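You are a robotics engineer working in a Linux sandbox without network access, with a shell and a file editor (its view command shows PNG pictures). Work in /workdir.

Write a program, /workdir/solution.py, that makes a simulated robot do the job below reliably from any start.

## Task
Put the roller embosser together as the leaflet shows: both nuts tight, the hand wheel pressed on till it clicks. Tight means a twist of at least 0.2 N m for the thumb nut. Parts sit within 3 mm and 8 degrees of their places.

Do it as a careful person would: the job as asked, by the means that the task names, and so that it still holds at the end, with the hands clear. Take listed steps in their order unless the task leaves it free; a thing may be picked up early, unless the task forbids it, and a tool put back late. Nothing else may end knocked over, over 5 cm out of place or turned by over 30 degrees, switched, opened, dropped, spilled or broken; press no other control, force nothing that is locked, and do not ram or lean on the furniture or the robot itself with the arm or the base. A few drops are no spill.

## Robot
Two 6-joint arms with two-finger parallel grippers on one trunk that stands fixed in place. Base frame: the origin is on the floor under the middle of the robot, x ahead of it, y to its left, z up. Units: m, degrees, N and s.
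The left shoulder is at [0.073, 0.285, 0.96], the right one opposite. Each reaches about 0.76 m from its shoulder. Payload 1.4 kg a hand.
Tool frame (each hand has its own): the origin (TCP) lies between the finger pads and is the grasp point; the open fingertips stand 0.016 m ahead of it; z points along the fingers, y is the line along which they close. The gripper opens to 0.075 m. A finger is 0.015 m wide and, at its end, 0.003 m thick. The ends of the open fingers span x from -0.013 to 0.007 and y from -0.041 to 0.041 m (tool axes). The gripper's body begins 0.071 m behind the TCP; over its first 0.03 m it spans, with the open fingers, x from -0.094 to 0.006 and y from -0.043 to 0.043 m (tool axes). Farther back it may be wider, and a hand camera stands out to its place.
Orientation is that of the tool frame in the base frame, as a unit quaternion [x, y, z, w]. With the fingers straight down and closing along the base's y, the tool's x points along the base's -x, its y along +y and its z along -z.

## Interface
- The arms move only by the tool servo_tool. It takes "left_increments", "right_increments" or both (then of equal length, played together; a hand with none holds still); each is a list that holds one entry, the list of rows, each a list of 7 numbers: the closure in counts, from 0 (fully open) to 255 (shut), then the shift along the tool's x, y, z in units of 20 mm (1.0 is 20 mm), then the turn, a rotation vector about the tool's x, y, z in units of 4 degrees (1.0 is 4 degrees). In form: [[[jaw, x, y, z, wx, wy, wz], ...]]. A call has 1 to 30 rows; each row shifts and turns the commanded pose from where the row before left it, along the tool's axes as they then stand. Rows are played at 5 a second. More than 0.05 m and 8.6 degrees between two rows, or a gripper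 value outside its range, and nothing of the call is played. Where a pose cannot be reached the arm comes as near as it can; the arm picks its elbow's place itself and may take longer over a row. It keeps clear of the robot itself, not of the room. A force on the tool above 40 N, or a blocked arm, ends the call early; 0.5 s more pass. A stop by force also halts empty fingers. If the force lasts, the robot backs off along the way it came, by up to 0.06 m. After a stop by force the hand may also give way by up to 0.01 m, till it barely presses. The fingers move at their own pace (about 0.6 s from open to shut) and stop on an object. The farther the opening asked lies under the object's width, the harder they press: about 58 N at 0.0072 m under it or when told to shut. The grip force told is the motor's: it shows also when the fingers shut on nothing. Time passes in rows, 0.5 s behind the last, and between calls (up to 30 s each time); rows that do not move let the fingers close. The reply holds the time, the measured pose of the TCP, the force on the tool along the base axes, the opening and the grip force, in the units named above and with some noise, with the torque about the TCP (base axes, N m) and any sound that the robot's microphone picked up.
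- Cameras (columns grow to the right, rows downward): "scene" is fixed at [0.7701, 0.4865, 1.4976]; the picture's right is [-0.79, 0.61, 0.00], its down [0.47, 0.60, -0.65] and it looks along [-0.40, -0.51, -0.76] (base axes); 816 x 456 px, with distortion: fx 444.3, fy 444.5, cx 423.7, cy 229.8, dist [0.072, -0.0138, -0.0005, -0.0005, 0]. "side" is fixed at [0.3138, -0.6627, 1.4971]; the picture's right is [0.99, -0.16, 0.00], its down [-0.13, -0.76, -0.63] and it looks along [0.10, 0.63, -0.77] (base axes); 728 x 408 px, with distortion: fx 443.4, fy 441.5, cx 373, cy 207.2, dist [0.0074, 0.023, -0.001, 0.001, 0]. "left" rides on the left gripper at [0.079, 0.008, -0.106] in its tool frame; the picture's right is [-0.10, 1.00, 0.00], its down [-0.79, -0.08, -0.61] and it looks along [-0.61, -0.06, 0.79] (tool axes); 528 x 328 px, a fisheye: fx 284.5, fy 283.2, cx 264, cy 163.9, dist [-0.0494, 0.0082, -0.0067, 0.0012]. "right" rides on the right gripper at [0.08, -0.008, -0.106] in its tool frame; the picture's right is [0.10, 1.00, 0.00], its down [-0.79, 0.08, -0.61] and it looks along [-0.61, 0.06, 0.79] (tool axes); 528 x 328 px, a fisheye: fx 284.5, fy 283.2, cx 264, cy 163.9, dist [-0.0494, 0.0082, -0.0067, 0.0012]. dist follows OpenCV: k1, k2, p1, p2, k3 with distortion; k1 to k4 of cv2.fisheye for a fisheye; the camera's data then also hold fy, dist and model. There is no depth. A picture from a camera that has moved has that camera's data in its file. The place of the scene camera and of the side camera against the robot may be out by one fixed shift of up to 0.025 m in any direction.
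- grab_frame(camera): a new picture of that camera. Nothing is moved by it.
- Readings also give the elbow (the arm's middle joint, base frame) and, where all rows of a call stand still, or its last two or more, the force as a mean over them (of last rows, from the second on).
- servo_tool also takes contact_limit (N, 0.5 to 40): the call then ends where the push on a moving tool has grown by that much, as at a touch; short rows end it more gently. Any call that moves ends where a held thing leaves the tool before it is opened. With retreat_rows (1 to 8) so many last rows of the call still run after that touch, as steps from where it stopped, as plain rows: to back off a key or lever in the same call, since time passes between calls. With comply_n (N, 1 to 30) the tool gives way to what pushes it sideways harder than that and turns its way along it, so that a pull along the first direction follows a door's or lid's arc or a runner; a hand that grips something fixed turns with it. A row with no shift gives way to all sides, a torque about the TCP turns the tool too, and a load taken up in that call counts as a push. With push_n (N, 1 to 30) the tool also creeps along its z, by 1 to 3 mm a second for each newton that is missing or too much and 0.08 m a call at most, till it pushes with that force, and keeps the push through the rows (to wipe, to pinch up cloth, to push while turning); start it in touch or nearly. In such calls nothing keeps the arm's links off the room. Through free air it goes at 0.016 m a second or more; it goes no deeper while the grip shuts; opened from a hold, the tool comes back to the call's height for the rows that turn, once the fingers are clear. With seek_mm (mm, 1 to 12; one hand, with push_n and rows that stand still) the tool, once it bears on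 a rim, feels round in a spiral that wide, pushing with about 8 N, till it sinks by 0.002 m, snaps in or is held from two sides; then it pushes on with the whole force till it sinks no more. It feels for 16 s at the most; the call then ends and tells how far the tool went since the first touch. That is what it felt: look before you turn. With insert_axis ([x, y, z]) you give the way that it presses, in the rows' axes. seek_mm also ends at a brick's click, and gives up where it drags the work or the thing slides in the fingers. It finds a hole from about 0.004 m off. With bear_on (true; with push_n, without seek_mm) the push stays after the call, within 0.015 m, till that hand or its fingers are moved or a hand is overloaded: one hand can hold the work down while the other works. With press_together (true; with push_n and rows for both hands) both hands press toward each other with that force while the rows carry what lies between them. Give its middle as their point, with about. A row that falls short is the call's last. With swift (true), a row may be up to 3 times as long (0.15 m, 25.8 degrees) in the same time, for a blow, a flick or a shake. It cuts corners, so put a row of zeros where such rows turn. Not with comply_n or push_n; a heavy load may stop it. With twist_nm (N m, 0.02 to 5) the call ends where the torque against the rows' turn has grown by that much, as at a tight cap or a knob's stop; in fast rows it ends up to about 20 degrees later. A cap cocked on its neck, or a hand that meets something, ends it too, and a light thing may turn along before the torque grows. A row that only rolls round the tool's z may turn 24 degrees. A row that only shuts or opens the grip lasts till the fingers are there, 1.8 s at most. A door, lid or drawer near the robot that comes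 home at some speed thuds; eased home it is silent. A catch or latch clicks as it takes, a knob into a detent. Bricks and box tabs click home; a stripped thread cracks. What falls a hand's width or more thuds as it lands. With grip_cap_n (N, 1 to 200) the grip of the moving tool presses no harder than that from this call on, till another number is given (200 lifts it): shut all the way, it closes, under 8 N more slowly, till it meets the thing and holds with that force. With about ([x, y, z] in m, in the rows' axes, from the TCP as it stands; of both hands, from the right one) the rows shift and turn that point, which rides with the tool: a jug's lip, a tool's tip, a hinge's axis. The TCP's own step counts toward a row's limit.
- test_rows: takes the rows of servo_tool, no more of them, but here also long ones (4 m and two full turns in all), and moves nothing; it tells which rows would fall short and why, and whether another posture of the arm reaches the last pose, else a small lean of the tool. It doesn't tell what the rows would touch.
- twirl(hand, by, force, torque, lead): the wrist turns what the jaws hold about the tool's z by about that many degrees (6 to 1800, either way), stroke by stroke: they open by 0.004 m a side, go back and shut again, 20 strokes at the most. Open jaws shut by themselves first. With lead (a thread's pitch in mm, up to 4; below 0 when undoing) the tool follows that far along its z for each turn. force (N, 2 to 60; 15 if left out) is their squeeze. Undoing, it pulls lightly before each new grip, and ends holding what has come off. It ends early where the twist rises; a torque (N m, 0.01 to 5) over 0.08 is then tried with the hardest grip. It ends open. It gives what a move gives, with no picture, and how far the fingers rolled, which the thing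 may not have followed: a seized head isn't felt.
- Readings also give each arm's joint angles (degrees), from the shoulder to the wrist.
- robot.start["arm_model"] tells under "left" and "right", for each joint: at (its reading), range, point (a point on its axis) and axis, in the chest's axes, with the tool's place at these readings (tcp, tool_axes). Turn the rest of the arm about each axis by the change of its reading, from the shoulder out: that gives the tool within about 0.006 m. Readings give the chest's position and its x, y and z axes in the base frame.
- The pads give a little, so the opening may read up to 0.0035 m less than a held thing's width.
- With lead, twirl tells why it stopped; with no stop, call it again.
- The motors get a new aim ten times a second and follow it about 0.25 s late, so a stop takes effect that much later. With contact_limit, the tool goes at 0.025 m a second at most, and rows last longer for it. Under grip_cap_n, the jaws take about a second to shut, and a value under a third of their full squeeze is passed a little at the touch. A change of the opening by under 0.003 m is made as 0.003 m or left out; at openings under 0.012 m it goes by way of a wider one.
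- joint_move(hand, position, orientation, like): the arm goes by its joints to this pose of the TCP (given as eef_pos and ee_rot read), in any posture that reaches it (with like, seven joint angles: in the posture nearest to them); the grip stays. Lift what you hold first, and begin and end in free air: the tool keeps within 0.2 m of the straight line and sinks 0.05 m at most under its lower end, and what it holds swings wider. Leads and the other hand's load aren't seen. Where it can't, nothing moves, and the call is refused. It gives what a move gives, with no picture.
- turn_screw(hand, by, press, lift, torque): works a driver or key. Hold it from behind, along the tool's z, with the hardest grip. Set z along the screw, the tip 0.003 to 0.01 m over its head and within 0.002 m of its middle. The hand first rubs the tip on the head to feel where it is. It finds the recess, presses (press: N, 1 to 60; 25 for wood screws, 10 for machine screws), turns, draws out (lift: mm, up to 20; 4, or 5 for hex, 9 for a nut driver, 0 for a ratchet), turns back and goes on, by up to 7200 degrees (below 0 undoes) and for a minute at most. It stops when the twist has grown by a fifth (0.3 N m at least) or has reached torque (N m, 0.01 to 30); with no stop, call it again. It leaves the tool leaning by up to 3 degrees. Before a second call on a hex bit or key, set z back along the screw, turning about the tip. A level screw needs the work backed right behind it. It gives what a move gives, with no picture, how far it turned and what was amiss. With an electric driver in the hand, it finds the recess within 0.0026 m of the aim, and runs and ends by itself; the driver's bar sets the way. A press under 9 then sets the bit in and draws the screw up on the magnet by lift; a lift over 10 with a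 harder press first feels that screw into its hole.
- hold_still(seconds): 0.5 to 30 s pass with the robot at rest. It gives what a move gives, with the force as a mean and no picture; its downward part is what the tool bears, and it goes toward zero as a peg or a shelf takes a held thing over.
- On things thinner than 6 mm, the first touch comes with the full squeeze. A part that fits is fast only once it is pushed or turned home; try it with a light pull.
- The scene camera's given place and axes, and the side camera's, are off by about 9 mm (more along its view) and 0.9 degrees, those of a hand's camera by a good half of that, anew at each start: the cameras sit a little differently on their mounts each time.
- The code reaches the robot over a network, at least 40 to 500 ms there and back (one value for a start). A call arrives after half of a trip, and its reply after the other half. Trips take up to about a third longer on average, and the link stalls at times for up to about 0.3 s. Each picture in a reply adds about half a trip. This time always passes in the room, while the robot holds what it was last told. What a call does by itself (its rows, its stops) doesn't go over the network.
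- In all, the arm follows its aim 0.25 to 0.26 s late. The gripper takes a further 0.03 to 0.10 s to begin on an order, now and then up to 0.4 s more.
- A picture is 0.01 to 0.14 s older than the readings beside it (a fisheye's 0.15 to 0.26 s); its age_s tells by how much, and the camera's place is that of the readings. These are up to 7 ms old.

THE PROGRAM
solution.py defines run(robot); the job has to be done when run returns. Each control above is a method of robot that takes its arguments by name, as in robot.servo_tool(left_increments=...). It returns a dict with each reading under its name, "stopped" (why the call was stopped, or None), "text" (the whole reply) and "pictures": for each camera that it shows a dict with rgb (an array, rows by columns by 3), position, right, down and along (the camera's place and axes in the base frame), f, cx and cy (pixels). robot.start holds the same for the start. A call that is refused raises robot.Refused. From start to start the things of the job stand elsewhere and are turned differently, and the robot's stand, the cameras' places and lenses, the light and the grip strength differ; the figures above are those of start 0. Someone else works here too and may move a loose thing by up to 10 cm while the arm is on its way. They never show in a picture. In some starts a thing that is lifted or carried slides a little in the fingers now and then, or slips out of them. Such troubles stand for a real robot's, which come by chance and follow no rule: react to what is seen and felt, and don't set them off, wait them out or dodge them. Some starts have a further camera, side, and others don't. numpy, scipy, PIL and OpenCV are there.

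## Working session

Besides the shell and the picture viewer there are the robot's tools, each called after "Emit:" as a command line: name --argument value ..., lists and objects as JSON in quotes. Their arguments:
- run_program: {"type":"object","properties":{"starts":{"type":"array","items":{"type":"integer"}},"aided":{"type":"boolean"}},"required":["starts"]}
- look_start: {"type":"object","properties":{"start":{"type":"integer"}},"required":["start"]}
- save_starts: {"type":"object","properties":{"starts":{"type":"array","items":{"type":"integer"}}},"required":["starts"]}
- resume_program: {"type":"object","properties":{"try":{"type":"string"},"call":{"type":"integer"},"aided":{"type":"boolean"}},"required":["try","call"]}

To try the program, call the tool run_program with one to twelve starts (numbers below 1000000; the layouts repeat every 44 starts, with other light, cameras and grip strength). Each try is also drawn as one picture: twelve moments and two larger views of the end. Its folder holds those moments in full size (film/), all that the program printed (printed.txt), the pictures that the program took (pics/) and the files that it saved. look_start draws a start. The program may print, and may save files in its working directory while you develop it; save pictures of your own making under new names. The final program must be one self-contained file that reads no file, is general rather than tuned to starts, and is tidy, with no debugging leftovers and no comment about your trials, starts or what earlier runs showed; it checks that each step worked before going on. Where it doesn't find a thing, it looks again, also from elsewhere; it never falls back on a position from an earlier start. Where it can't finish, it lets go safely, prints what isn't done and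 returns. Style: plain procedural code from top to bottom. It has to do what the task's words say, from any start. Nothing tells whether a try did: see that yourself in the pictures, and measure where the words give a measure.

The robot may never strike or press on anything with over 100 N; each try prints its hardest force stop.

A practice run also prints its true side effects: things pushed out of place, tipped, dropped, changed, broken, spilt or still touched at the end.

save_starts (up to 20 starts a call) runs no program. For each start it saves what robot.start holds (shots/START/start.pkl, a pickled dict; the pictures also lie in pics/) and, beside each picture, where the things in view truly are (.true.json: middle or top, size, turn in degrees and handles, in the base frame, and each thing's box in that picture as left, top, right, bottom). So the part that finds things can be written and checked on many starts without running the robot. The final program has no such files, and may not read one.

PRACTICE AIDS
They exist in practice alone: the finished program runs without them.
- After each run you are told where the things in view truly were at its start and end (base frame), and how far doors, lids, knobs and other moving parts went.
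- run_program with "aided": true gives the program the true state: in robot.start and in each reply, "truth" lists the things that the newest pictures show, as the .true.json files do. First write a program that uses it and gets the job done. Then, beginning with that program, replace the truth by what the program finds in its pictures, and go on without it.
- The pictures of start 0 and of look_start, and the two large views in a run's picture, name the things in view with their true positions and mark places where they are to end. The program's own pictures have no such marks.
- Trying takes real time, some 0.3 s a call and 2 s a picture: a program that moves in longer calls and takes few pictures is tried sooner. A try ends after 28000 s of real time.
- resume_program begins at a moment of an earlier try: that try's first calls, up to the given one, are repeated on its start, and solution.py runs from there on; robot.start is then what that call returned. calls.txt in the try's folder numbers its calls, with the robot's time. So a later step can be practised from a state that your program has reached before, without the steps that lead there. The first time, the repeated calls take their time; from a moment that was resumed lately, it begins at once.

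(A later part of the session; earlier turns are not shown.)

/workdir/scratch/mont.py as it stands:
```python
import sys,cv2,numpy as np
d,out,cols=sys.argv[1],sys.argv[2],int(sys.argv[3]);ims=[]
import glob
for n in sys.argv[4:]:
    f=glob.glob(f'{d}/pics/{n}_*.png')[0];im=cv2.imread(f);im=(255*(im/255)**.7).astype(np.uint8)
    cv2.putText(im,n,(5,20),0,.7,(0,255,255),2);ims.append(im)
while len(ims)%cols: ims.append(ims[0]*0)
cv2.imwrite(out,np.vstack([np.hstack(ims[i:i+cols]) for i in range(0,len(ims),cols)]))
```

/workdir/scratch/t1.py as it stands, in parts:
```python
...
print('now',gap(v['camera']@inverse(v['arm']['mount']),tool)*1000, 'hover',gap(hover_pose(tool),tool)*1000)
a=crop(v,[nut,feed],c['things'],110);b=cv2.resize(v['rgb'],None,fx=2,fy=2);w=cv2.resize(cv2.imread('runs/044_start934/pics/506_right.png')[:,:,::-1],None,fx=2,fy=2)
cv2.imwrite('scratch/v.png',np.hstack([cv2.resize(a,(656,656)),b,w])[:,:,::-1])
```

Emit:
run_program --starts '[1071,1079,1104,1108,1111,1120,1125,1128,1130,1133,1136,1142]' --aided false

```text
start 1071: the program ran to its end; ended at 1055 s after 513 calls; force stops 0; side effects: none; picture: runs/050_start1071/film.png
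truly, at the start (base frame, m): embosser frame middle [0.376, 0.057, 0.805], turned 111.0 degrees; half bearing middle [0.393, -0.147, 0.756], turned -68.0 degrees; double bearing middle [0.614, -0.074, 0.76], turned -113.0 degrees; half bearing middle [0.34, -0.242, 0.756], turned -90.0 degrees; spring pad middle [0.34, -0.134, 0.755], turned -90.0 degrees; half bearing middle [0.481, -0.217, 0.756], turned 98.0 degrees; double bearing middle [0.512, -0.274, 0.764], turned 23.0 degrees; half bearing middle [0.406, -0.08, 0.756], turned -90.0 degrees; spring pad middle [0.409, -0.22, 0.755], turned -106.0 degrees; rubber roller middle [0.354, 0.341, 0.764], turned 0.0 degrees; flower roller middle [0.431, 0.35, 0.764], turned -180.0 degrees; top bridge middle [0.592, 0.421, 0.752], turned -115.0 degrees; feed plate middle [0.55, -0.17, 0.762], turned -90.0 degrees; thumb nut middle [0.48, -0.165, 0.754], turned 90.0 degrees; thumb nut middle [0.358, -0.314, 0.745], turned -72.0 degrees; hand wheel middle [0.476, -0.09, 0.773], turned -180.0 degrees
truly, at the end (base frame, m): embosser frame middle [0.414, 0.099, 0.805], turned 116.0 degrees; half bearing middle [0.435, 0.019, 0.78], turned -64.0 degrees; double bearing middle [0.363, 0.163, 0.802], turned -64.0 degrees; half bearing middle [0.435, 0.019, 0.824], turned -64.0 degrees; spring pad middle [0.363, 0.163, 0.837], turned -63.0 degrees; half bearing middle [0.363, 0.162, 0.78], turned 116.0 degrees; double bearing middle [0.435, 0.019, 0.802], turned 116.0 degrees; half bearing middle [0.363, 0.163, 0.824], turned -63.0 degrees; spring pad middle [0.434, 0.02, 0.837], turned -64.0 degrees; rubber roller middle [0.396, 0.098, 0.786], turned -154.0 degrees; flower roller middle [0.399, 0.091, 0.817], turned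 -154.0 degrees; top bridge middle [0.398, 0.09, 0.847], turned 116.0 degrees; feed plate middle [0.445, 0.115, 0.802], turned -63.0 degrees; thumb nut middle [0.344, 0.153, 0.855], turned -90.0 degrees; thumb nut middle [0.453, 0.029, 0.855], turned 59.0 degrees; hand wheel middle [0.353, 0.183, 0.786], turned -154.0 degrees

start 1079: the program ran to its end; ended at 1449 s after 774 calls; force stops 0; side effects: none; picture: runs/050_start1079/film.png
truly, at the start (base frame, m): embosser frame middle [0.405, 0.052, 0.805], turned -100.0 degrees; half bearing middle [0.49, -0.224, 0.756], turned 169.0 degrees; double bearing middle [0.585, -0.016, 0.764], turned 32.0 degrees; half bearing middle [0.34, -0.242, 0.756], turned -90.0 degrees; spring pad middle [0.34, -0.134, 0.755], turned -90.0 degrees; half bearing middle [0.476, -0.173, 0.756], turned -150.0 degrees; double bearing middle [0.411, -0.284, 0.76], turned -14.0 degrees; half bearing middle [0.406, -0.08, 0.756], turned -90.0 degrees; spring pad middle [0.387, -0.218, 0.755], turned -72.0 degrees; rubber roller middle [0.354, 0.34, 0.764], turned 0.0 degrees; flower roller middle [0.431, 0.35, 0.764], turned -180.0 degrees; top bridge middle [0.55, 0.44, 0.758], turned 44.0 degrees; feed plate middle [0.55, -0.17, 0.762], turned -90.0 degrees; thumb nut middle [0.505, -0.284, 0.752], turned -163.0 degrees; thumb nut middle [0.352, -0.293, 0.745], turned -67.0 degrees; hand wheel middle [0.476, -0.09, 0.773], turned -180.0 degrees
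truly, at the end (base frame, m): embosser frame middle [0.4, 0.084, 0.805], turned 124.0 degrees; half bearing middle [0.341, 0.141, 0.78], turned 123.0 degrees; double bearing middle [0.341, 0.141, 0.802], turned 123.0 degrees; half bearing middle [0.431, 0.008, 0.824], turned -56.0 degrees; spring pad middle [0.341, 0.141, 0.837], turned -56.0 degrees; half bearing middle [0.431, 0.008, 0.78], turned -56.0 degrees; double bearing middle [0.431, 0.008, 0.802], turned 124.0 degrees; half bearing middle [0.341, 0.141, 0.824], turned -56.0 degrees; spring pad middle [0.431, 0.008, 0.837], turned -56.0 degrees; rubber roller middle [0.382, 0.081, 0.786], turned -146.0 degrees; flower roller middle [0.387, 0.073, 0.817], turned 34.0 degrees; top bridge middle [0.385, 0.075, 0.847], turned -56.0 degrees; feed plate middle [0.429, 0.104, 0.802], turned -56.0 degrees; thumb nut middle [0.448, 0.02, 0.855], turned -20.0 degrees; thumb nut middle [0.324, 0.129, 0.855], turned 106.0 degrees; hand wheel middle [0.328, 0.16, 0.786], turned -146.0 degrees

start 1104: the program ran to its end; ended at 897 s after 544 calls; force stops 0; side effects: none; picture: runs/050_start1104/film.png
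truly, at the start (base frame, m): embosser frame middle [0.492, 0.115, 0.805], turned -167.0 degrees; half bearing middle [0.384, -0.196, 0.756], turned -177.0 degrees; double bearing middle [0.394, -0.022, 0.764], turned 25.0 degrees; half bearing middle [0.34, -0.242, 0.756], turned -90.0 degrees; spring pad middle [0.316, -0.135, 0.755], turned -113.0 degrees; half bearing middle [0.407, -0.291, 0.752], turned 115.0 degrees; double bearing middle [0.348, -0.306, 0.755], turned 87.0 degrees; half bearing middle [0.406, -0.08, 0.756], turned -90.0 degrees; spring pad middle [0.436, -0.178, 0.755], turned 107.0 degrees; rubber roller middle [0.354, 0.341, 0.764], turned 0.0 degrees; flower roller middle [0.431, 0.35, 0.764], turned -180.0 degrees; top bridge middle [0.601, 0.374, 0.752], turned -174.0 degrees; feed plate middle [0.55, -0.17, 0.762], turned -90.0 degrees; thumb nut middle [0.468, -0.238, 0.754], turned -172.0 degrees; thumb nut middle [0.49, -0.278, 0.754], turned -87.0 degrees; hand wheel middle [0.476, -0.09, 0.773], turned -180.0 degrees
truly, at the end (base frame, m): embosser frame middle [0.408, 0.086, 0.805], turned 124.0 degrees; half bearing middle [0.438, 0.009, 0.78], turned 124.0 degrees; half bearing middle [0.438, 0.01, 0.824], turned -56.0 degrees; spring pad middle [0.349, 0.143, 0.837], turned -57.0 degrees; half bearing middle [0.348, 0.143, 0.78], turned 123.0 degrees; double bearing middle [0.439, 0.01, 0.802], turned 124.0 degrees; half bearing middle [0.349, 0.143, 0.824], turned -57.0 degrees; spring pad middle [0.438, 0.009, 0.837], turned 124.0 degrees; rubber roller middle [0.389, 0.083, 0.786], turned -146.0 degrees; flower roller middle [0.393, 0.077, 0.817], turned 34.0 degrees; top bridge middle [0.393, 0.077, 0.847], turned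 124.0 degrees; feed plate middle [0.436, 0.105, 0.802], turned -56.0 degrees; thumb nut middle [0.455, 0.022, 0.855], turned 78.0 degrees; thumb nut middle [0.331, 0.131, 0.855], turned 32.0 degrees; hand wheel middle [0.336, 0.162, 0.786], turned -146.0 degrees; burnisher middle [0.335, -0.59, 0.752], turned -86.0 degrees

start 1108: the program ran to its end; ended at 796 s after 500 calls; force stops 0; side effects: none; picture: runs/050_start1108/film.png
truly, at the start (base frame, m): embosser frame middle [0.434, -0.051, 0.805], turned 36.0 degrees; half bearing middle [0.355, -0.282, 0.756], turned 89.0 degrees; double bearing middle [0.283, -0.266, 0.759], turned -83.0 degrees; half bearing middle [0.34, -0.392, 0.756], turned -90.0 degrees; spring pad middle [0.427, -0.448, 0.746], turned -81.0 degrees; half bearing middle [0.441, -0.277, 0.756], turned 78.0 degrees; double bearing middle [0.468, -0.331, 0.764], turned 93.0 degrees; half bearing middle [0.406, -0.23, 0.756], turned -90.0 degrees; spring pad middle [0.558, -0.429, 0.755], turned -168.0 degrees; rubber roller middle [0.354, 0.191, 0.764], turned 0.0 degrees; flower roller middle [0.431, 0.2, 0.764], turned -180.0 degrees; top bridge middle [0.545, 0.276, 0.76], turned 78.0 degrees; feed plate middle [0.55, -0.32, 0.762], turned -90.0 degrees; thumb nut middle [0.423, -0.316, 0.754], turned -179.0 degrees; thumb nut middle [0.513, -0.42, 0.754], turned 62.0 degrees; hand wheel middle [0.476, -0.24, 0.773], turned -180.0 degrees
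truly, at the end (base frame, m): embosser frame middle [0.405, -0.043, 0.805], turned 121.0 degrees; half bearing middle [0.432, -0.121, 0.78], turned 121.0 degrees; double bearing middle [0.348, 0.016, 0.802], turned -59.0 degrees; half bearing middle [0.348, 0.016, 0.824], turned -59.0 degrees; spring pad middle [0.348, 0.015, 0.837], turned -59.0 degrees; half bearing middle [0.348, 0.016, 0.78], turned 121.0 degrees; double bearing middle [0.432, -0.121, 0.802], turned 121.0 degrees; half bearing middle [0.431, -0.121, 0.824], turned -59.0 degrees; spring pad middle [0.431, -0.121, 0.837], turned -59.0 degrees; rubber roller middle [0.386, -0.046, 0.786], turned -149.0 degrees; flower roller middle [0.39, -0.054, 0.817], turned 31.0 degrees; top bridge middle [0.389, -0.053, 0.847], turned -59.0 degrees; feed plate middle [0.434, -0.025, 0.802], turned -59.0 degrees; thumb nut middle [0.33, 0.005, 0.855], turned -153.0 degrees; thumb nut middle [0.449, -0.11, 0.855], turned 84.0 degrees; hand wheel middle [0.336, 0.035, 0.786], turned 31.0 degrees

start 1111: the program ran to its end; ended at 894 s after 499 calls; force stops 0; side effects: none; picture: runs/050_start1111/film.png
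truly, at the start (base frame, m): embosser frame middle [0.416, 0.004, 0.805], turned -173.0 degrees; half bearing middle [0.392, -0.294, 0.756], turned 124.0 degrees; double bearing middle [0.289, -0.084, 0.755], turned 2.0 degrees; half bearing middle [0.34, -0.292, 0.756], turned -90.0 degrees; spring pad middle [0.483, -0.365, 0.746], turned -113.0 degrees; half bearing middle [0.356, -0.232, 0.756], turned -78.0 degrees; double bearing middle [0.483, -0.292, 0.764], turned 145.0 degrees; half bearing middle [0.406, -0.13, 0.756], turned -90.0 degrees; spring pad middle [0.485, -0.176, 0.755], turned -118.0 degrees; rubber roller middle [0.354, 0.29, 0.764], turned 0.0 degrees; flower roller middle [0.431, 0.3, 0.764], turned -180.0 degrees; top bridge middle [0.54, 0.331, 0.758], turned -117.0 degrees; feed plate middle [0.55, -0.22, 0.762], turned -90.0 degrees; thumb nut middle [0.344, -0.345, 0.745], turned -163.0 degrees; thumb nut middle [0.417, -0.354, 0.745], turned -72.0 degrees; hand wheel middle [0.476, -0.14, 0.773], turned -180.0 degrees
truly, at the end (base frame, m): embosser frame middle [0.41, 0.038, 0.805], turned 123.0 degrees; half bearing middle [0.351, 0.096, 0.78], turned 123.0 degrees; double bearing middle [0.352, 0.096, 0.802], turned 122.0 degrees; half bearing middle [0.44, -0.039, 0.824], turned -57.0 degrees; spring pad middle [0.44, -0.038, 0.837], turned -55.0 degrees; half bearing middle [0.44, -0.039, 0.78], turned -57.0 degrees; double bearing middle [0.44, -0.039, 0.802], turned 123.0 degrees; half bearing middle [0.352, 0.096, 0.824], turned -57.0 degrees; spring pad middle [0.352, 0.095, 0.837], turned -57.0 degrees; rubber roller middle [0.392, 0.035, 0.786], turned -147.0 degrees; flower roller middle [0.397, 0.027, 0.817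], turned 33.0 degrees; top bridge middle [0.396, 0.029, 0.847], turned 123.0 degrees; feed plate middle [0.44, 0.057, 0.802], turned -56.0 degrees; thumb nut middle [0.334, 0.084, 0.855], turned -23.0 degrees; thumb nut middle [0.457, -0.026, 0.855], turned -103.0 degrees; hand wheel middle [0.339, 0.114, 0.786], turned 33.0 degrees

start 1120: the program ran to its end; ended at 974 s after 516 calls; force stops 0; side effects: none; picture: runs/050_start1120/film.png
truly, at the start (base frame, m): embosser frame middle [0.363, -0.046, 0.805], turned 86.0 degrees; half bearing middle [0.209, -0.283, 0.756], turned 69.0 degrees; double bearing middle [0.498, -0.138, 0.76], turned 74.0 degrees; half bearing middle [0.231, -0.335, 0.756], turned -90.0 degrees; spring pad middle [0.312, -0.332, 0.755], turned -94.0 degrees; half bearing middle [0.366, -0.378, 0.754], turned -158.0 degrees; double bearing middle [0.26, -0.3, 0.764], turned -95.0 degrees; half bearing middle [0.296, -0.173, 0.756], turned -90.0 degrees; spring pad middle [0.256, -0.41, 0.746], turned 53.0 degrees; rubber roller middle [0.242, 0.247, 0.764], turned 0.0 degrees; flower roller middle [0.318, 0.257, 0.764], turned -180.0 degrees; top bridge middle [0.433, 0.295, 0.758], turned 54.0 degrees; feed plate middle [0.441, -0.262, 0.762], turned -90.0 degrees; thumb nut middle [0.309, -0.243, 0.754], turned 63.0 degrees; thumb nut middle [0.414, -0.413, 0.745], turned 86.0 degrees; hand wheel middle [0.366, -0.182, 0.773], turned -180.0 degrees
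truly, at the end (base frame, m): embosser frame middle [0.4, 0.0, 0.805], turned 106.0 degrees; half bearing middle [0.362, 0.073, 0.78], turned -74.0 degrees; double bearing middle [0.361, 0.073, 0.802], turned 106.0 degrees; half bearing middle [0.361, 0.073, 0.824], turned 106.0 degrees; spring pad middle [0.406, -0.082, 0.837], turned -74.0 degrees; half bearing middle [0.407, -0.082, 0.78], turned -74.0 degrees; double bearing middle [0.406, -0.082, 0.802], turned -74.0 degrees; half bearing middle [0.406, -0.082, 0.824], turned -74.0 degrees; spring pad middle [0.361, 0.072, 0.837], turned 106.0 degrees; rubber roller middle [0.382, 0.003, 0.786], turned 16.0 degrees; flower roller middle [0.383, -0.003, 0.817], turned 16.0 degrees; top bridge middle [0.383, -0.005, 0.847], turned -74.0 degrees; feed plate middle [0.434, 0.01, 0.802], turned -74.0 degrees; thumb nut middle [0.426, -0.076, 0.855], turned 88.0 degrees; thumb nut middle [0.341, 0.066, 0.855], turned 125.0 degrees; hand wheel middle [0.355, 0.094, 0.786], turned 16.0 degrees

start 1125: the program ran to its end; ended at 943 s after 509 calls; force stops 0; side effects: none; picture: runs/050_start1125/film.png
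truly, at the start (base frame, m): embosser frame middle [0.397, -0.057, 0.805], turned -2.0 degrees; half bearing middle [0.399, -0.364, 0.756], turned -18.0 degrees; double bearing middle [0.204, -0.067, 0.764], turned -62.0 degrees; half bearing middle [0.24, -0.342, 0.756], turned -90.0 degrees; spring pad middle [0.339, -0.227, 0.755], turned 167.0 degrees; half bearing middle [0.388, -0.412, 0.747], turned 174.0 degrees; double bearing middle [0.206, -0.411, 0.755], turned -148.0 degrees; half bearing middle [0.306, -0.18, 0.756], turned -90.0 degrees; spring pad middle [0.445, -0.405, 0.746], turned 53.0 degrees; rubber roller middle [0.254, 0.24, 0.764], turned 0.0 degrees; flower roller middle [0.331, 0.25, 0.764], turned 180.0 degrees; top bridge middle [0.438, 0.291, 0.758], turned 71.0 degrees; feed plate middle [0.45, -0.27, 0.762], turned -90.0 degrees; thumb nut middle [0.351, -0.343, 0.754], turned -163.0 degrees; thumb nut middle [0.299, -0.353, 0.754], turned -140.0 degrees; hand wheel middle [0.376, -0.19, 0.773], turned 180.0 degrees
truly, at the end (base frame, m): embosser frame middle [0.404, 0.003, 0.805], turned 112.0 degrees; half bearing middle [0.357, 0.07, 0.78], turned -68.0 degrees; double bearing middle [0.419, -0.078, 0.802], turned 112.0 degrees; half bearing middle [0.357, 0.07, 0.824], turned 112.0 degrees; spring pad middle [0.358, 0.07, 0.837], turned 112.0 degrees; half bearing middle [0.419, -0.079, 0.78], turned -68.0 degrees; double bearing middle [0.358, 0.07, 0.802], turned -69.0 degrees; half bearing middle [0.419, -0.078, 0.824], turned -68.0 degrees; spring pad middle [0.419, -0.078, 0.837], turned 112.0 degrees; rubber roller middle [0.385, 0.003, 0.786], turned -158.0 degrees; flower roller middle [0.388, -0.004, 0.817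], turned 22.0 degrees; top bridge middle [0.389, -0.004, 0.847], turned -68.0 degrees; feed plate middle [0.436, 0.016, 0.802], turned -67.0 degrees; thumb nut middle [0.338, 0.062, 0.855], turned -122.0 degrees; thumb nut middle [0.438, -0.07, 0.855], turned -107.0 degrees; hand wheel middle [0.349, 0.091, 0.786], turned 22.0 degrees

start 1128: the program ran to its end; ended at 1320 s after 793 calls; force stops 0; side effects: none; picture: runs/050_start1128/film.png
truly, at the start (base frame, m): embosser frame middle [0.485, -0.078, 0.805], turned 9.0 degrees; half bearing middle [0.424, -0.288, 0.756], turned -67.0 degrees; double bearing middle [0.674, -0.104, 0.764], turned -2.0 degrees; half bearing middle [0.44, -0.392, 0.756], turned -90.0 degrees; spring pad middle [0.521, -0.337, 0.755], turned 149.0 degrees; half bearing middle [0.405, -0.464, 0.747], turned 0.0 degrees; double bearing middle [0.67, -0.418, 0.764], turned -150.0 degrees; half bearing middle [0.506, -0.23, 0.756], turned -90.0 degrees; spring pad middle [0.573, -0.357, 0.755], turned 100.0 degrees; rubber roller middle [0.454, 0.191, 0.764], turned 0.0 degrees; flower roller middle [0.531, 0.2, 0.764], turned -180.0 degrees; top bridge middle [0.694, 0.196, 0.753], turned 84.0 degrees; feed plate middle [0.65, -0.32, 0.762], turned -90.0 degrees; thumb nut middle [0.549, -0.437, 0.751], turned -132.0 degrees; thumb nut middle [0.617, -0.426, 0.754], turned -104.0 degrees; hand wheel middle [0.576, -0.24, 0.773], turned -180.0 degrees
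truly, at the end (base frame, m): embosser frame middle [0.449, -0.034, 0.805], turned 121.0 degrees; half bearing middle [0.475, -0.113, 0.78], turned -59.0 degrees; double bearing middle [0.393, 0.026, 0.802], turned 121.0 degrees; half bearing middle [0.393, 0.025, 0.824], turned -59.0 degrees; spring pad middle [0.393, 0.025, 0.837], turned 121.0 degrees; half bearing middle [0.392, 0.026, 0.78], turned 121.0 degrees; double bearing middle [0.475, -0.113, 0.802], turned -59.0 degrees; half bearing middle [0.475, -0.112, 0.824], turned -59.0 degrees; spring pad middle [0.475, -0.112, 0.837], turned 121.0 degrees; rubber roller middle [0.43, -0.036, 0.786], turned 31.0 degrees; flower roller middle [0.433, -0.043, 0.817], turned 31.0 degrees; top bridge middle [0.434, -0.044, 0.847], turned -60.0 degrees; feed plate middle [0.479, -0.017, 0.802], turned -59.0 degrees; thumb nut middle [0.493, -0.101, 0.855], turned -107.0 degrees; thumb nut middle [0.375, 0.015, 0.855], turned 90.0 degrees; hand wheel middle [0.381, 0.045, 0.786], turned 31.0 degrees

start 1130: the program ran to its end; ended at 1050 s after 531 calls; force stops 0; side effects: none; picture: runs/050_start1130/film.png
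truly, at the start (base frame, m): embosser frame middle [0.385, 0.067, 0.805], turned -120.0 degrees; half bearing middle [0.347, -0.189, 0.756], turned -7.0 degrees; double bearing middle [0.587, -0.002, 0.764], turned -47.0 degrees; half bearing middle [0.339, -0.277, 0.756], turned -89.0 degrees; spring pad middle [0.466, -0.353, 0.746], turned 0.0 degrees; half bearing middle [0.328, -0.326, 0.753], turned 13.0 degrees; double bearing middle [0.367, -0.344, 0.755], turned -20.0 degrees; half bearing middle [0.403, -0.114, 0.756], turned -89.0 degrees; spring pad middle [0.411, -0.203, 0.755], turned 5.0 degrees; rubber roller middle [0.347, 0.306, 0.764], turned 1.0 degrees; flower roller middle [0.423, 0.316, 0.764], turned -179.0 degrees; top bridge middle [0.55, 0.29, 0.757], turned 48.0 degrees; feed plate middle [0.548, -0.203, 0.762], turned -89.0 degrees; thumb nut middle [0.526, -0.31, 0.754], turned 140.0 degrees; thumb nut middle [0.483, -0.247, 0.754], turned 27.0 degrees; hand wheel middle [0.473, -0.123, 0.773], turned -179.0 degrees
truly, at the end (base frame, m): embosser frame middle [0.412, 0.045, 0.805], turned 123.0 degrees; half bearing middle [0.354, 0.103, 0.78], turned 121.0 degrees; double bearing middle [0.354, 0.103, 0.802], turned -58.0 degrees; half bearing middle [0.441, -0.032, 0.824], turned -57.0 degrees; half bearing middle [0.442, -0.032, 0.78], turned 123.0 degrees; double bearing middle [0.442, -0.032, 0.802], turned -57.0 degrees; half bearing middle [0.354, 0.103, 0.824], turned -58.0 degrees; spring pad middle [0.441, -0.031, 0.837], turned -57.0 degrees; rubber roller middle [0.394, 0.043, 0.786], turned -147.0 degrees; flower roller middle [0.397, 0.036, 0.817], turned 33.0 degrees; top bridge middle [0.397, 0.036, 0.847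], turned -57.0 degrees; feed plate middle [0.442, 0.065, 0.802], turned -57.0 degrees; thumb nut middle [0.459, -0.02, 0.855], turned 59.0 degrees; thumb nut middle [0.337, 0.092, 0.855], turned 62.0 degrees; hand wheel middle [0.342, 0.122, 0.786], turned 33.0 degrees; burnisher middle [0.335, -0.64, 0.752], turned -86.0 degrees

start 1133: the program ran to its end; ended at 838 s after 522 calls; force stops 0; side effects: none; picture: runs/050_start1133/film.png
truly, at the start (base frame, m): embosser frame middle [0.351, 0.02, 0.805], turned 35.0 degrees; half bearing middle [0.456, -0.362, 0.752], turned -93.0 degrees; double bearing middle [0.553, -0.149, 0.764], turned 114.0 degrees; half bearing middle [0.304, -0.313, 0.756], turned -91.0 degrees; spring pad middle [0.267, -0.396, 0.746], turned 94.0 degrees; half bearing middle [0.319, -0.393, 0.747], turned -108.0 degrees; double bearing middle [0.414, -0.374, 0.749], turned 2.0 degrees; half bearing middle [0.372, -0.152, 0.756], turned -91.0 degrees; spring pad middle [0.311, -0.273, 0.755], turned 100.0 degrees; rubber roller middle [0.327, 0.269, 0.764], turned -1.0 degrees; flower roller middle [0.403, 0.278, 0.764], turned 179.0 degrees; top bridge middle [0.56, 0.344, 0.752], turned -144.0 degrees; feed plate middle [0.515, -0.244, 0.762], turned -91.0 degrees; thumb nut middle [0.357, -0.271, 0.754], turned 17.0 degrees; thumb nut middle [0.525, -0.399, 0.745], turned 159.0 degrees; hand wheel middle [0.442, -0.163, 0.773], turned 179.0 degrees
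truly, at the end (base frame, m): embosser frame middle [0.4, 0.01, 0.805], turned 120.0 degrees; half bearing middle [0.345, 0.071, 0.78], turned -61.0 degrees; double bearing middle [0.426, -0.068, 0.802], turned 120.0 degrees; half bearing middle [0.425, -0.068, 0.824], turned -60.0 degrees; spring pad middle [0.345, 0.07, 0.837], turned 120.0 degrees; half bearing middle [0.426, -0.068, 0.78], turned -60.0 degrees; double bearing middle [0.345, 0.071, 0.802], turned 120.0 degrees; half bearing middle [0.345, 0.071, 0.824], turned -61.0 degrees; spring pad middle [0.425, -0.068, 0.837], turned 120.0 degrees; rubber roller middle [0.382, 0.008, 0.786], turned -150.0 degrees; flower roller middle [0.386, 0.0, 0.817], turned 30.0 degrees; top bridge middle [0.385, 0.001, 0.847], turned 120.0 degrees; feed plate middle [0.43, 0.028, 0.802], turned -59.0 degrees; thumb nut middle [0.443, -0.057, 0.855], turned -32.0 degrees; thumb nut middle [0.327, 0.06, 0.855], turned -148.0 degrees; hand wheel middle [0.334, 0.09, 0.786], turned 29.0 degrees

start 1136: the program ran to its end; ended at 911 s after 515 calls; force stops 0; side effects: none; picture: runs/050_start1136/film.png
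truly, at the start (base frame, m): embosser frame middle [0.358, 0.118, 0.805], turned -10.0 degrees; half bearing middle [0.382, -0.12, 0.756], turned 103.0 degrees; double bearing middle [0.258, -0.021, 0.76], turned 103.0 degrees; half bearing middle [0.302, -0.2, 0.756], turned -91.0 degrees; spring pad middle [0.274, -0.159, 0.755], turned -107.0 degrees; half bearing middle [0.286, -0.248, 0.753], turned -17.0 degrees; double bearing middle [0.419, -0.237, 0.764], turned 123.0 degrees; half bearing middle [0.369, -0.039, 0.756], turned -91.0 degrees; spring pad middle [0.452, -0.093, 0.755], turned 111.0 degrees; rubber roller middle [0.323, 0.382, 0.764], turned -1.0 degrees; flower roller middle [0.399, 0.391, 0.764], turned 179.0 degrees; top bridge middle [0.494, 0.444, 0.759], turned 66.0 degrees; feed plate middle [0.512, -0.131, 0.762], turned -91.0 degrees; thumb nut middle [0.483, -0.246, 0.751], turned 60.0 degrees; thumb nut middle [0.442, -0.19, 0.754], turned 89.0 degrees; hand wheel middle [0.439, -0.05, 0.773], turned 179.0 degrees
truly, at the end (base frame, m): embosser frame middle [0.403, 0.124, 0.805], turned 123.0 degrees; half bearing middle [0.431, 0.047, 0.78], turned 123.0 degrees; double bearing middle [0.345, 0.183, 0.802], turned 123.0 degrees; half bearing middle [0.357, 0.164, 0.834], turned -54.0 degrees; spring pad middle [0.274, -0.159, 0.755], turned -107.0 degrees; half bearing middle [0.345, 0.183, 0.78], turned -57.0 degrees; double bearing middle [0.431, 0.047, 0.802], turned 123.0 degrees; half bearing middle [0.431, 0.047, 0.824], turned -57.0 degrees; spring pad middle [0.452, -0.093, 0.755], turned 111.0 degrees; rubber roller middle [0.383, 0.124, 0.786], turned -147.0 degrees; flower roller middle [0.388, 0.115, 0.817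], turned 33.0 degrees; top bridge middle [0.494, 0.444, 0.759], turned 66.0 degrees; feed plate middle [0.512, -0.131, 0.762], turned -91.0 degrees; thumb nut middle [0.483, -0.246, 0.751], turned 62.0 degrees; thumb nut middle [0.442, -0.19, 0.754], turned 89.0 degrees; hand wheel middle [0.439, -0.05, 0.773], turned 179.0 degrees
Stopped: no upper half bearing was found
Not done: upper half bearing, spring pad, spring pad, top bridge, thumb nut, thumb nut, feed plate, hand wheel

start 1142: the program ran to its end; ended at 941 s after 496 calls; force stops 0; side effects: none; picture: runs/050_start1142/film.png
truly, at the start (base frame, m): embosser frame middle [0.443, 0.076, 0.805], turned -62.0 degrees; half bearing middle [0.282, -0.223, 0.756], turned -175.0 degrees; double bearing middle [0.435, -0.099, 0.764], turned -81.0 degrees; half bearing middle [0.29, -0.292, 0.756], turned -90.0 degrees; spring pad middle [0.334, -0.239, 0.755], turned 13.0 degrees; half bearing middle [0.426, -0.338, 0.753], turned -53.0 degrees; double bearing middle [0.483, -0.366, 0.749], turned -72.0 degrees; half bearing middle [0.356, -0.13, 0.756], turned -90.0 degrees; spring pad middle [0.376, -0.345, 0.746], turned 111.0 degrees; rubber roller middle [0.304, 0.291, 0.764], turned 0.0 degrees; flower roller middle [0.381, 0.3, 0.764], turned -180.0 degrees; top bridge middle [0.529, 0.346, 0.752], turned 98.0 degrees; feed plate middle [0.5, -0.22, 0.762], turned -90.0 degrees; thumb nut middle [0.414, -0.278, 0.754], turned 163.0 degrees; thumb nut middle [0.27, -0.337, 0.751], turned -151.0 degrees; hand wheel middle [0.426, -0.14, 0.773], turned -180.0 degrees
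truly, at the end (base frame, m): embosser frame middle [0.402, 0.048, 0.805], turned 124.0 degrees; half bearing middle [0.433, -0.028, 0.78], turned 124.0 degrees; double bearing middle [0.433, -0.028, 0.802], turned -56.0 degrees; half bearing middle [0.343, 0.105, 0.824], turned -58.0 degrees; spring pad middle [0.432, -0.028, 0.837], turned 124.0 degrees; half bearing middle [0.342, 0.105, 0.78], turned -56.0 degrees; double bearing middle [0.343, 0.105, 0.802], turned -57.0 degrees; half bearing middle [0.433, -0.028, 0.824], turned -56.0 degrees; spring pad middle [0.343, 0.105, 0.837], turned 124.0 degrees; rubber roller middle [0.383, 0.045, 0.786], turned -146.0 degrees; flower roller middle [0.387, 0.039, 0.817], turned 34.0 degrees; top bridge middle [0.388, 0.039, 0.847], turned 124.0 degrees; feed plate middle [0.431, 0.068, 0.802], turned -56.0 degrees; thumb nut middle [0.45, -0.016, 0.855], turned -87.0 degrees; thumb nut middle [0.325, 0.093, 0.855], turned -29.0 degrees; hand wheel middle [0.33, 0.123, 0.786], turned -146.0 degrees
```

View /workdir/runs/050_start1136/film.png

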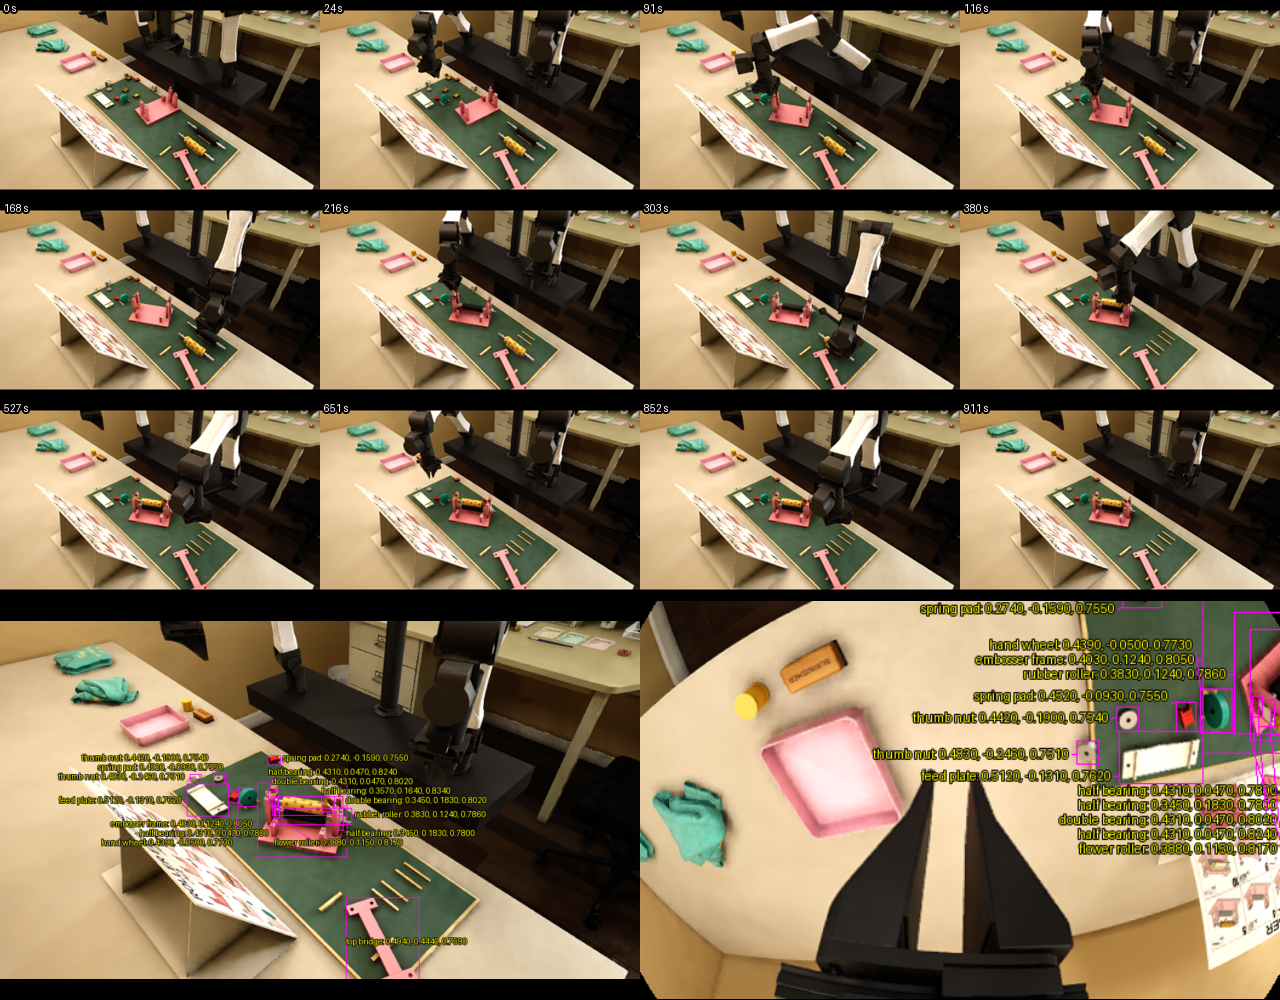

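```bash
cd /workdir; cmp solution.py scratch/solution_049.py && echo same; for n in 1136 1104 1130 1079 1128; do echo == $n; ls runs/050_start$n/pics | grep png | grep -v "^000" | sed 's/_left.png/L/;s/_right.png/R/' | tr '\n' ' '; echo; done; cat runs/050_start*/printed.txt
```

```text
same
== 1136
002L 003R 006L 008L 011L 013L 017R 020R 022R 025R 027R 029R 033L 050L 054R 063R 079R 082R 090R 105R 109L 118L 122L 133L 137R 145R 160R 164L 173L 198L 200L 208L 211L 223L 225L 235L 247L 249L 260L 262L 264L 266L 269L 271L 273L 275L 277L 280R 283R 285R 287R 289R 291R 294L 297L 299L 301L 303L 305L 307L 309L 311L 314L 317R 319R 321R 323R 325R 327R 331L 333L 335L 337L 339L 341L 344L 346L 348L 350L 353R 355R 357R 359R 361R 364R 367L 369L 371L 373L 375L 378L 380L 383R 385R 387R 389R 391R 393R 397L 399L 401L 403L 405L 407L 409L 411L 413L 416R 419R 421R 423R 425R 427R 430L 432L 434L 436L 439L 441L 443L 445L 447L 449L 452R 454R 456R 458R 460R 463R 466L 468L 470L 472L 474L 476L 478L 480L 484R 486R 488R 490R 492R 494R 497L 499L 501L 503L 505L 507L 509L 513R 515R 517R 519R 521R 523R 526L 528L 530L 532L 535L 537L 539L 541L 544R 546R 548R 550R 552R 554R 557L 559L 562L 564L 
== 1104
002L 003R 006L 008L 010L 013L 017R 019R 021R 024R 026R 028R 032L 040L 048L 062L 066R 068R 079R 094R 097R 105R 113R 116R 126R 134L 136L 145L 161L 163L 172L 176L 187L 190R 200R 212R 216L 225L 238L 240L 249L 253L 264L 267R 273R 285R 288L 298L 310L 312L 314L 317L 323L 333L 337R 345R 358R 362L 368L 378L 381L 388L 398L 401R 408R 417R 420L 468L 471R 480R 489R 493L 533L 536R 545R 548R 558R 560R 568R 571R 577R 583L 
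== 1130
002L 003R 006L 008L 011L 013L 017R 020R 022R 025R 027R 030R 033R 049L 053R 056R 064R 068R 082R 086R 094R 102R 105R 115R 125L 133L 147L 149L 159L 163L 174L 178R 184R 198R 201R 210R 225R 229L 236L 240L 251L 254R 264R 274R 277R 286R 301R 303R 310R 322R 324R 332R 343R 346L 354L 365L 368R 375R 385R 387R 445R 447R 454R 462R 466L 505L 508R 518R 520R 523R 532R 535R 545R 547R 557R 560R 567R 572L 
== 1079
002L 003R 006L 008L 010L 013L 017R 019R 021R 024R 026R 028R 032L 047L 051R 059R 075R 077R 087R 103R 107L 116L 120L 131L 135R 145R 159R 163L 173L 188L 190L 200L 204L 216L 220R 227R 240R 244L 253L 265L 268R 277R 287R 291L 300L 312L 314L 322L 334L 337R 350R 352R 354R 367R 369R 371R 379R 388R 391L 432L 436R 438R 446R 455R 466R 468R 476R 479R 489R 501R 510R 513L 562L 564L 658L 661L 669L 677R 683R 695R 713R 716L 756L 759R 769R 772R 784R 786R 796R 799R 808R 816R 822L 
== 1128
002L 003R 006L 008L 011L 013L 017R 020R 022R 025R 027R 029R 033R 048R 050R 061R 077R 080R 087R 103R 107L 115L 118L 120L 130L 134R 144R 159R 162R 172R 184R 195R 207R 219R 232R 244R 257R 269R 282R 294R 306R 317R 330R 341R 353R 364R 373R 376L 390R 392R 394R 402R 410R 418R 435R 439L 448L 452L 463L 466R 475R 488R 490R 499R 512R 514R 523R 533R 536R 543R 554R 557L 568L 574L 583L 596L 599R 608R 620R 622R 663R 665R 672R 682R 686L 757L 760R 772R 774R 776R 785R 792R 800R 803R 815R 817R 819R 826R 829R 836R 841L 
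Stopped: no upper half bearing was found
Not done: upper half bearing, spring pad, spring pad, top bridge, thumb nut, thumb nut, feed plate, hand wheel
```

```bash
cd /workdir; python scratch/mont.py runs/050_start1136 scratch/m1.png 3 247 249 260 262 264 266 269 271 273; sed -n '215,236p' runs/050_start1136/calls.txt | tr '\n' ';'
python - <<'E'
import cv2,numpy as np,glob
def g(n,k):
    im=cv2.imread(glob.glob(f'/workdir/runs/050_start{n}/pics/{k}_*.png')[0]);im=(255*(im/255)**.7).astype(np.uint8);cv2.putText(im,f'{n} {k}',(5,20),0,.7,(0,255,255),2);return im
rows=[[g(1104,k) for k in('212','238','264')],[g(1130,k) for k in('322','343','354')]]
cv2.imwrite('/workdir/scratch/m2.png',np.vstack([np.hstack(r) for r in rows]))
ims=[]
for n in (1071,1079,1104,1108,1111,1120,1125,1128,1130,1133,1142):
    f=sorted(glob.glob(f'/workdir/runs/050_start{n}/film/*'));
    if n==1071: print(f)
E
```

```text
215 365.9 s servo_tool;216 366.1 s grab_frame;217 367.7 s servo_tool;218 368.9 s servo_tool;219 369.9 s servo_tool;220 371.1 s servo_tool;221 372.3 s servo_tool;222 379.7 s servo_tool;223 380.9 s servo_tool;224 382.3 s servo_tool;225 386.3 s servo_tool;226 386.6 s grab_frame;227 389.4 s servo_tool;228 389.7 s grab_frame;229 393.4 s servo_tool;230 393.7 s grab_frame;231 397.4 s servo_tool;232 397.7 s grab_frame;233 399.9 s servo_tool;234 400.2 s grab_frame;235 404.5 s servo_tool;236 404.9 s grab_frame;['/workdir/runs/050_start1071/film/00_0s.png', '/workdir/runs/050_start1071/film/01_39s.png', '/workdir/runs/050_start1071/film/02_101s.png', '/workdir/runs/050_start1071/film/03_129s.png', '/workdir/runs/050_start1071/film/04_183s.png', '/workdir/runs/050_start1071/film/05_252s.png', '/workdir/runs/050_start1071/film/06_348s.png', '/workdir/runs/050_start1071/film/07_489s.png',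 '/workdir/runs/050_start1071/film/08_678s.png', '/workdir/runs/050_start1071/film/09_793s.png', '/workdir/runs/050_start1071/film/10_927s.png', '/workdir/runs/050_start1071/film/11_1055s.png']
```

View /workdir/scratch/m1.png

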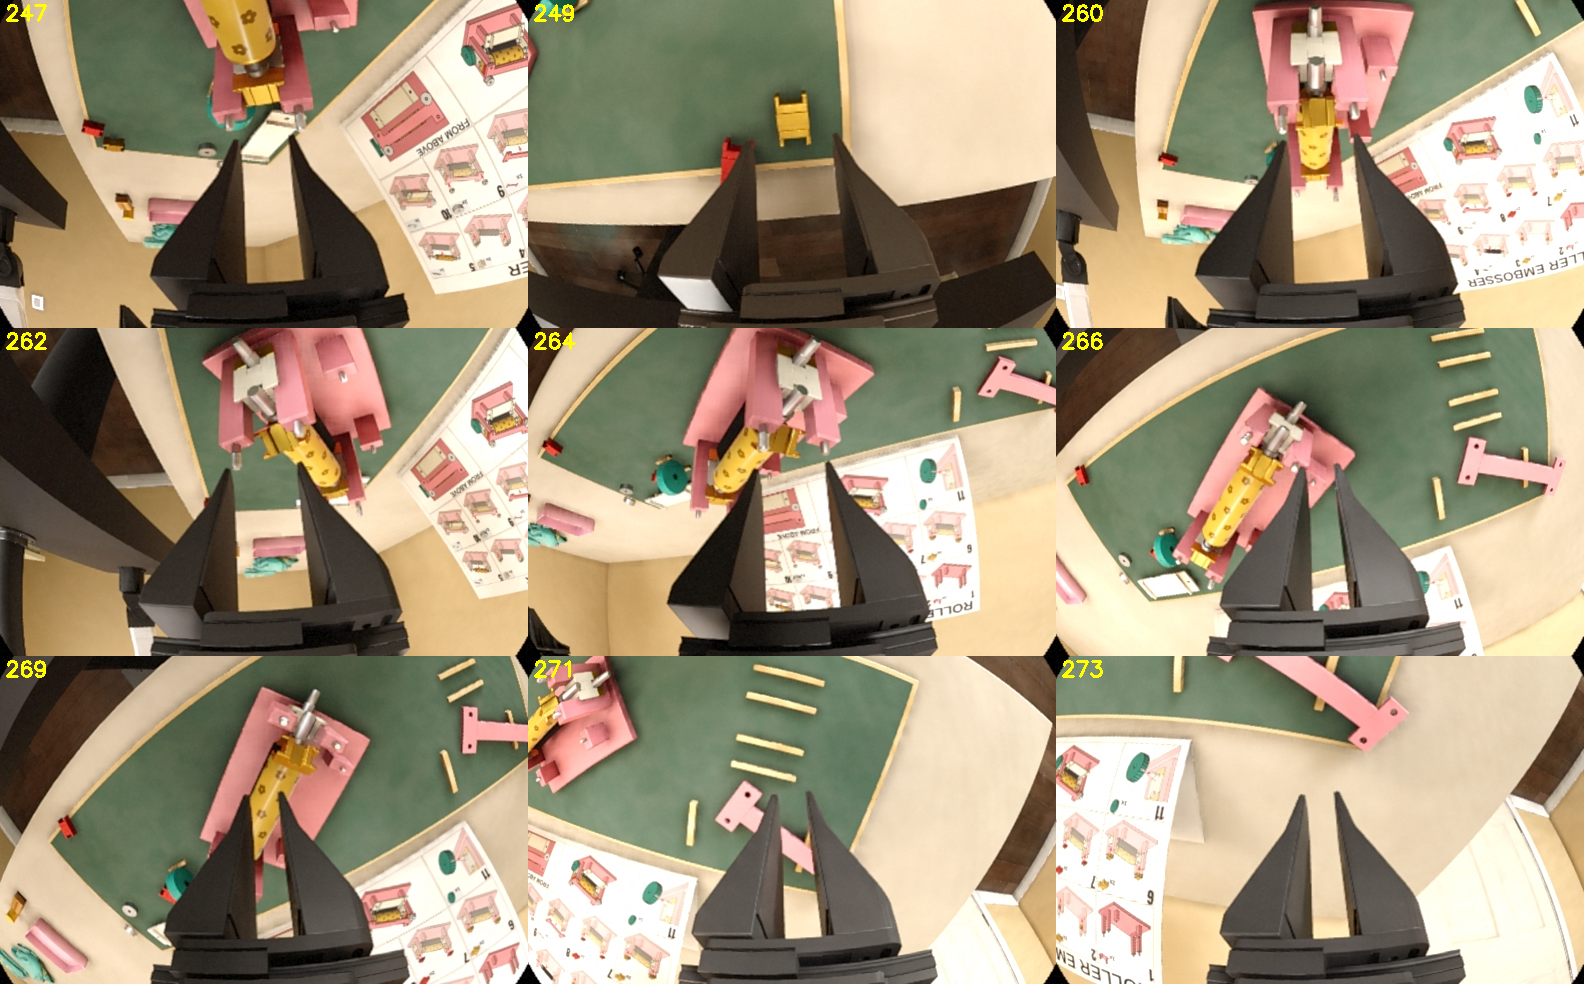

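View /workdir/scratch/m2.png

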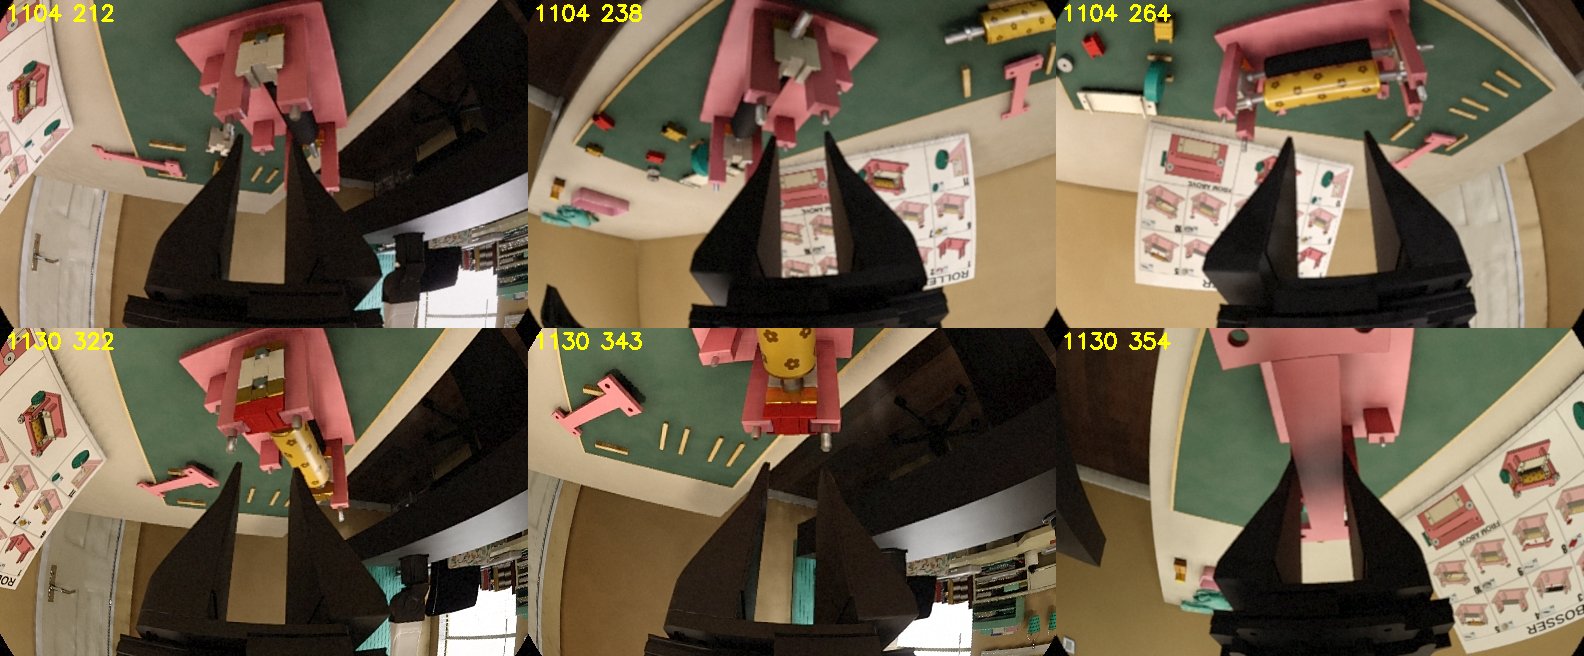

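```bash
cd /workdir; python - <<'E'
import cv2,numpy as np,glob
def g(n,k):
    im=cv2.imread(glob.glob(f'/workdir/runs/050_start{n}/pics/{k}_*.png')[0]);im=(255*(im/255)**.7).astype(np.uint8);cv2.putText(im,f'{n} {k}',(5,20),0,.7,(0,255,255),2);return cv2.resize(im,None,fx=.75,fy=.75,interpolation=cv2.INTER_AREA)
rows=[[g(1079,k) for k in('337','350','354','367')],[g(1079,k) for k in('371','379','432','436')],[g(1079,k) for k in('438','455','466','476')],[g(1079,k) for k in('479','562','658','677')],
[g(1128,k) for k in('172','364','373','392')],[g(1128,k) for k in('760','772','776','785')]]
cv2.imwrite('/workdir/scratch/m1.png',np.vstack([np.hstack(r) for r in rows]))
ims=[]
for n in (1071,1079,1104,1108,1111,1120,1125,1128,1130,1133,1142):
    im=cv2.imread(sorted(glob.glob(f'/workdir/runs/050_start{n}/film/*'))[-1]);im=cv2.resize(im,(544,304),interpolation=cv2.INTER_AREA);cv2.putText(im,str(n),(5,22),0,.8,(0,255,255),2);ims.append(im)
ims.append(ims[0]*0)
cv2.imwrite('/workdir/scratch/m2.png',np.vstack([np.hstack(ims[i:i+3]) for i in range(0,12,3)]))
E
grep -n "open(\|pickle\|imwrite\|imread\|truth\|print(" solution.py; head -30 solution.py; grep -n -i "start [0-9]\|trial\b\|earlier run\|TODO\|debug" solution.py
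```

```text
369:    """How far (degrees) the joint nearest to its end is from it, both as read and in truth."""
2825:        print("Stopped:", trouble)
2826:        print("Not done:", ", ".join(place["name"] for place in SEATS[done:]))
"""Puts the roller embosser together in the leaflet's order.

The hand cameras survey the table and the parts are found by fitting their edges. The frame is slid to where both
hands reach it. Each part is then taken, laid down and taken anew if need be, felt into its place and checked there.
The nuts are screwed down till they take the torque, and the hand wheel is squeezed on till it is heard to click.
"""

import cv2
import numpy as np
from scipy.optimize import least_squares
from scipy.spatial import ConvexHull
from scipy.spatial.transform import Rotation

MM = 0.001
BEVEL = 0.8 * MM
X, Y, Z = np.eye(3)


# ---------------------------------------------------------------- poses (4 x 4 matrices)

def pose(rotation=None, position=(0, 0, 0)):
    result = np.eye(4)
    if rotation is not None:
        result[:3, :3] = rotation
    result[:3, 3] = position
    return result


def shift(x=0.0, y=0.0, z=0.0):
    return pose(None, (x, y, z))
```

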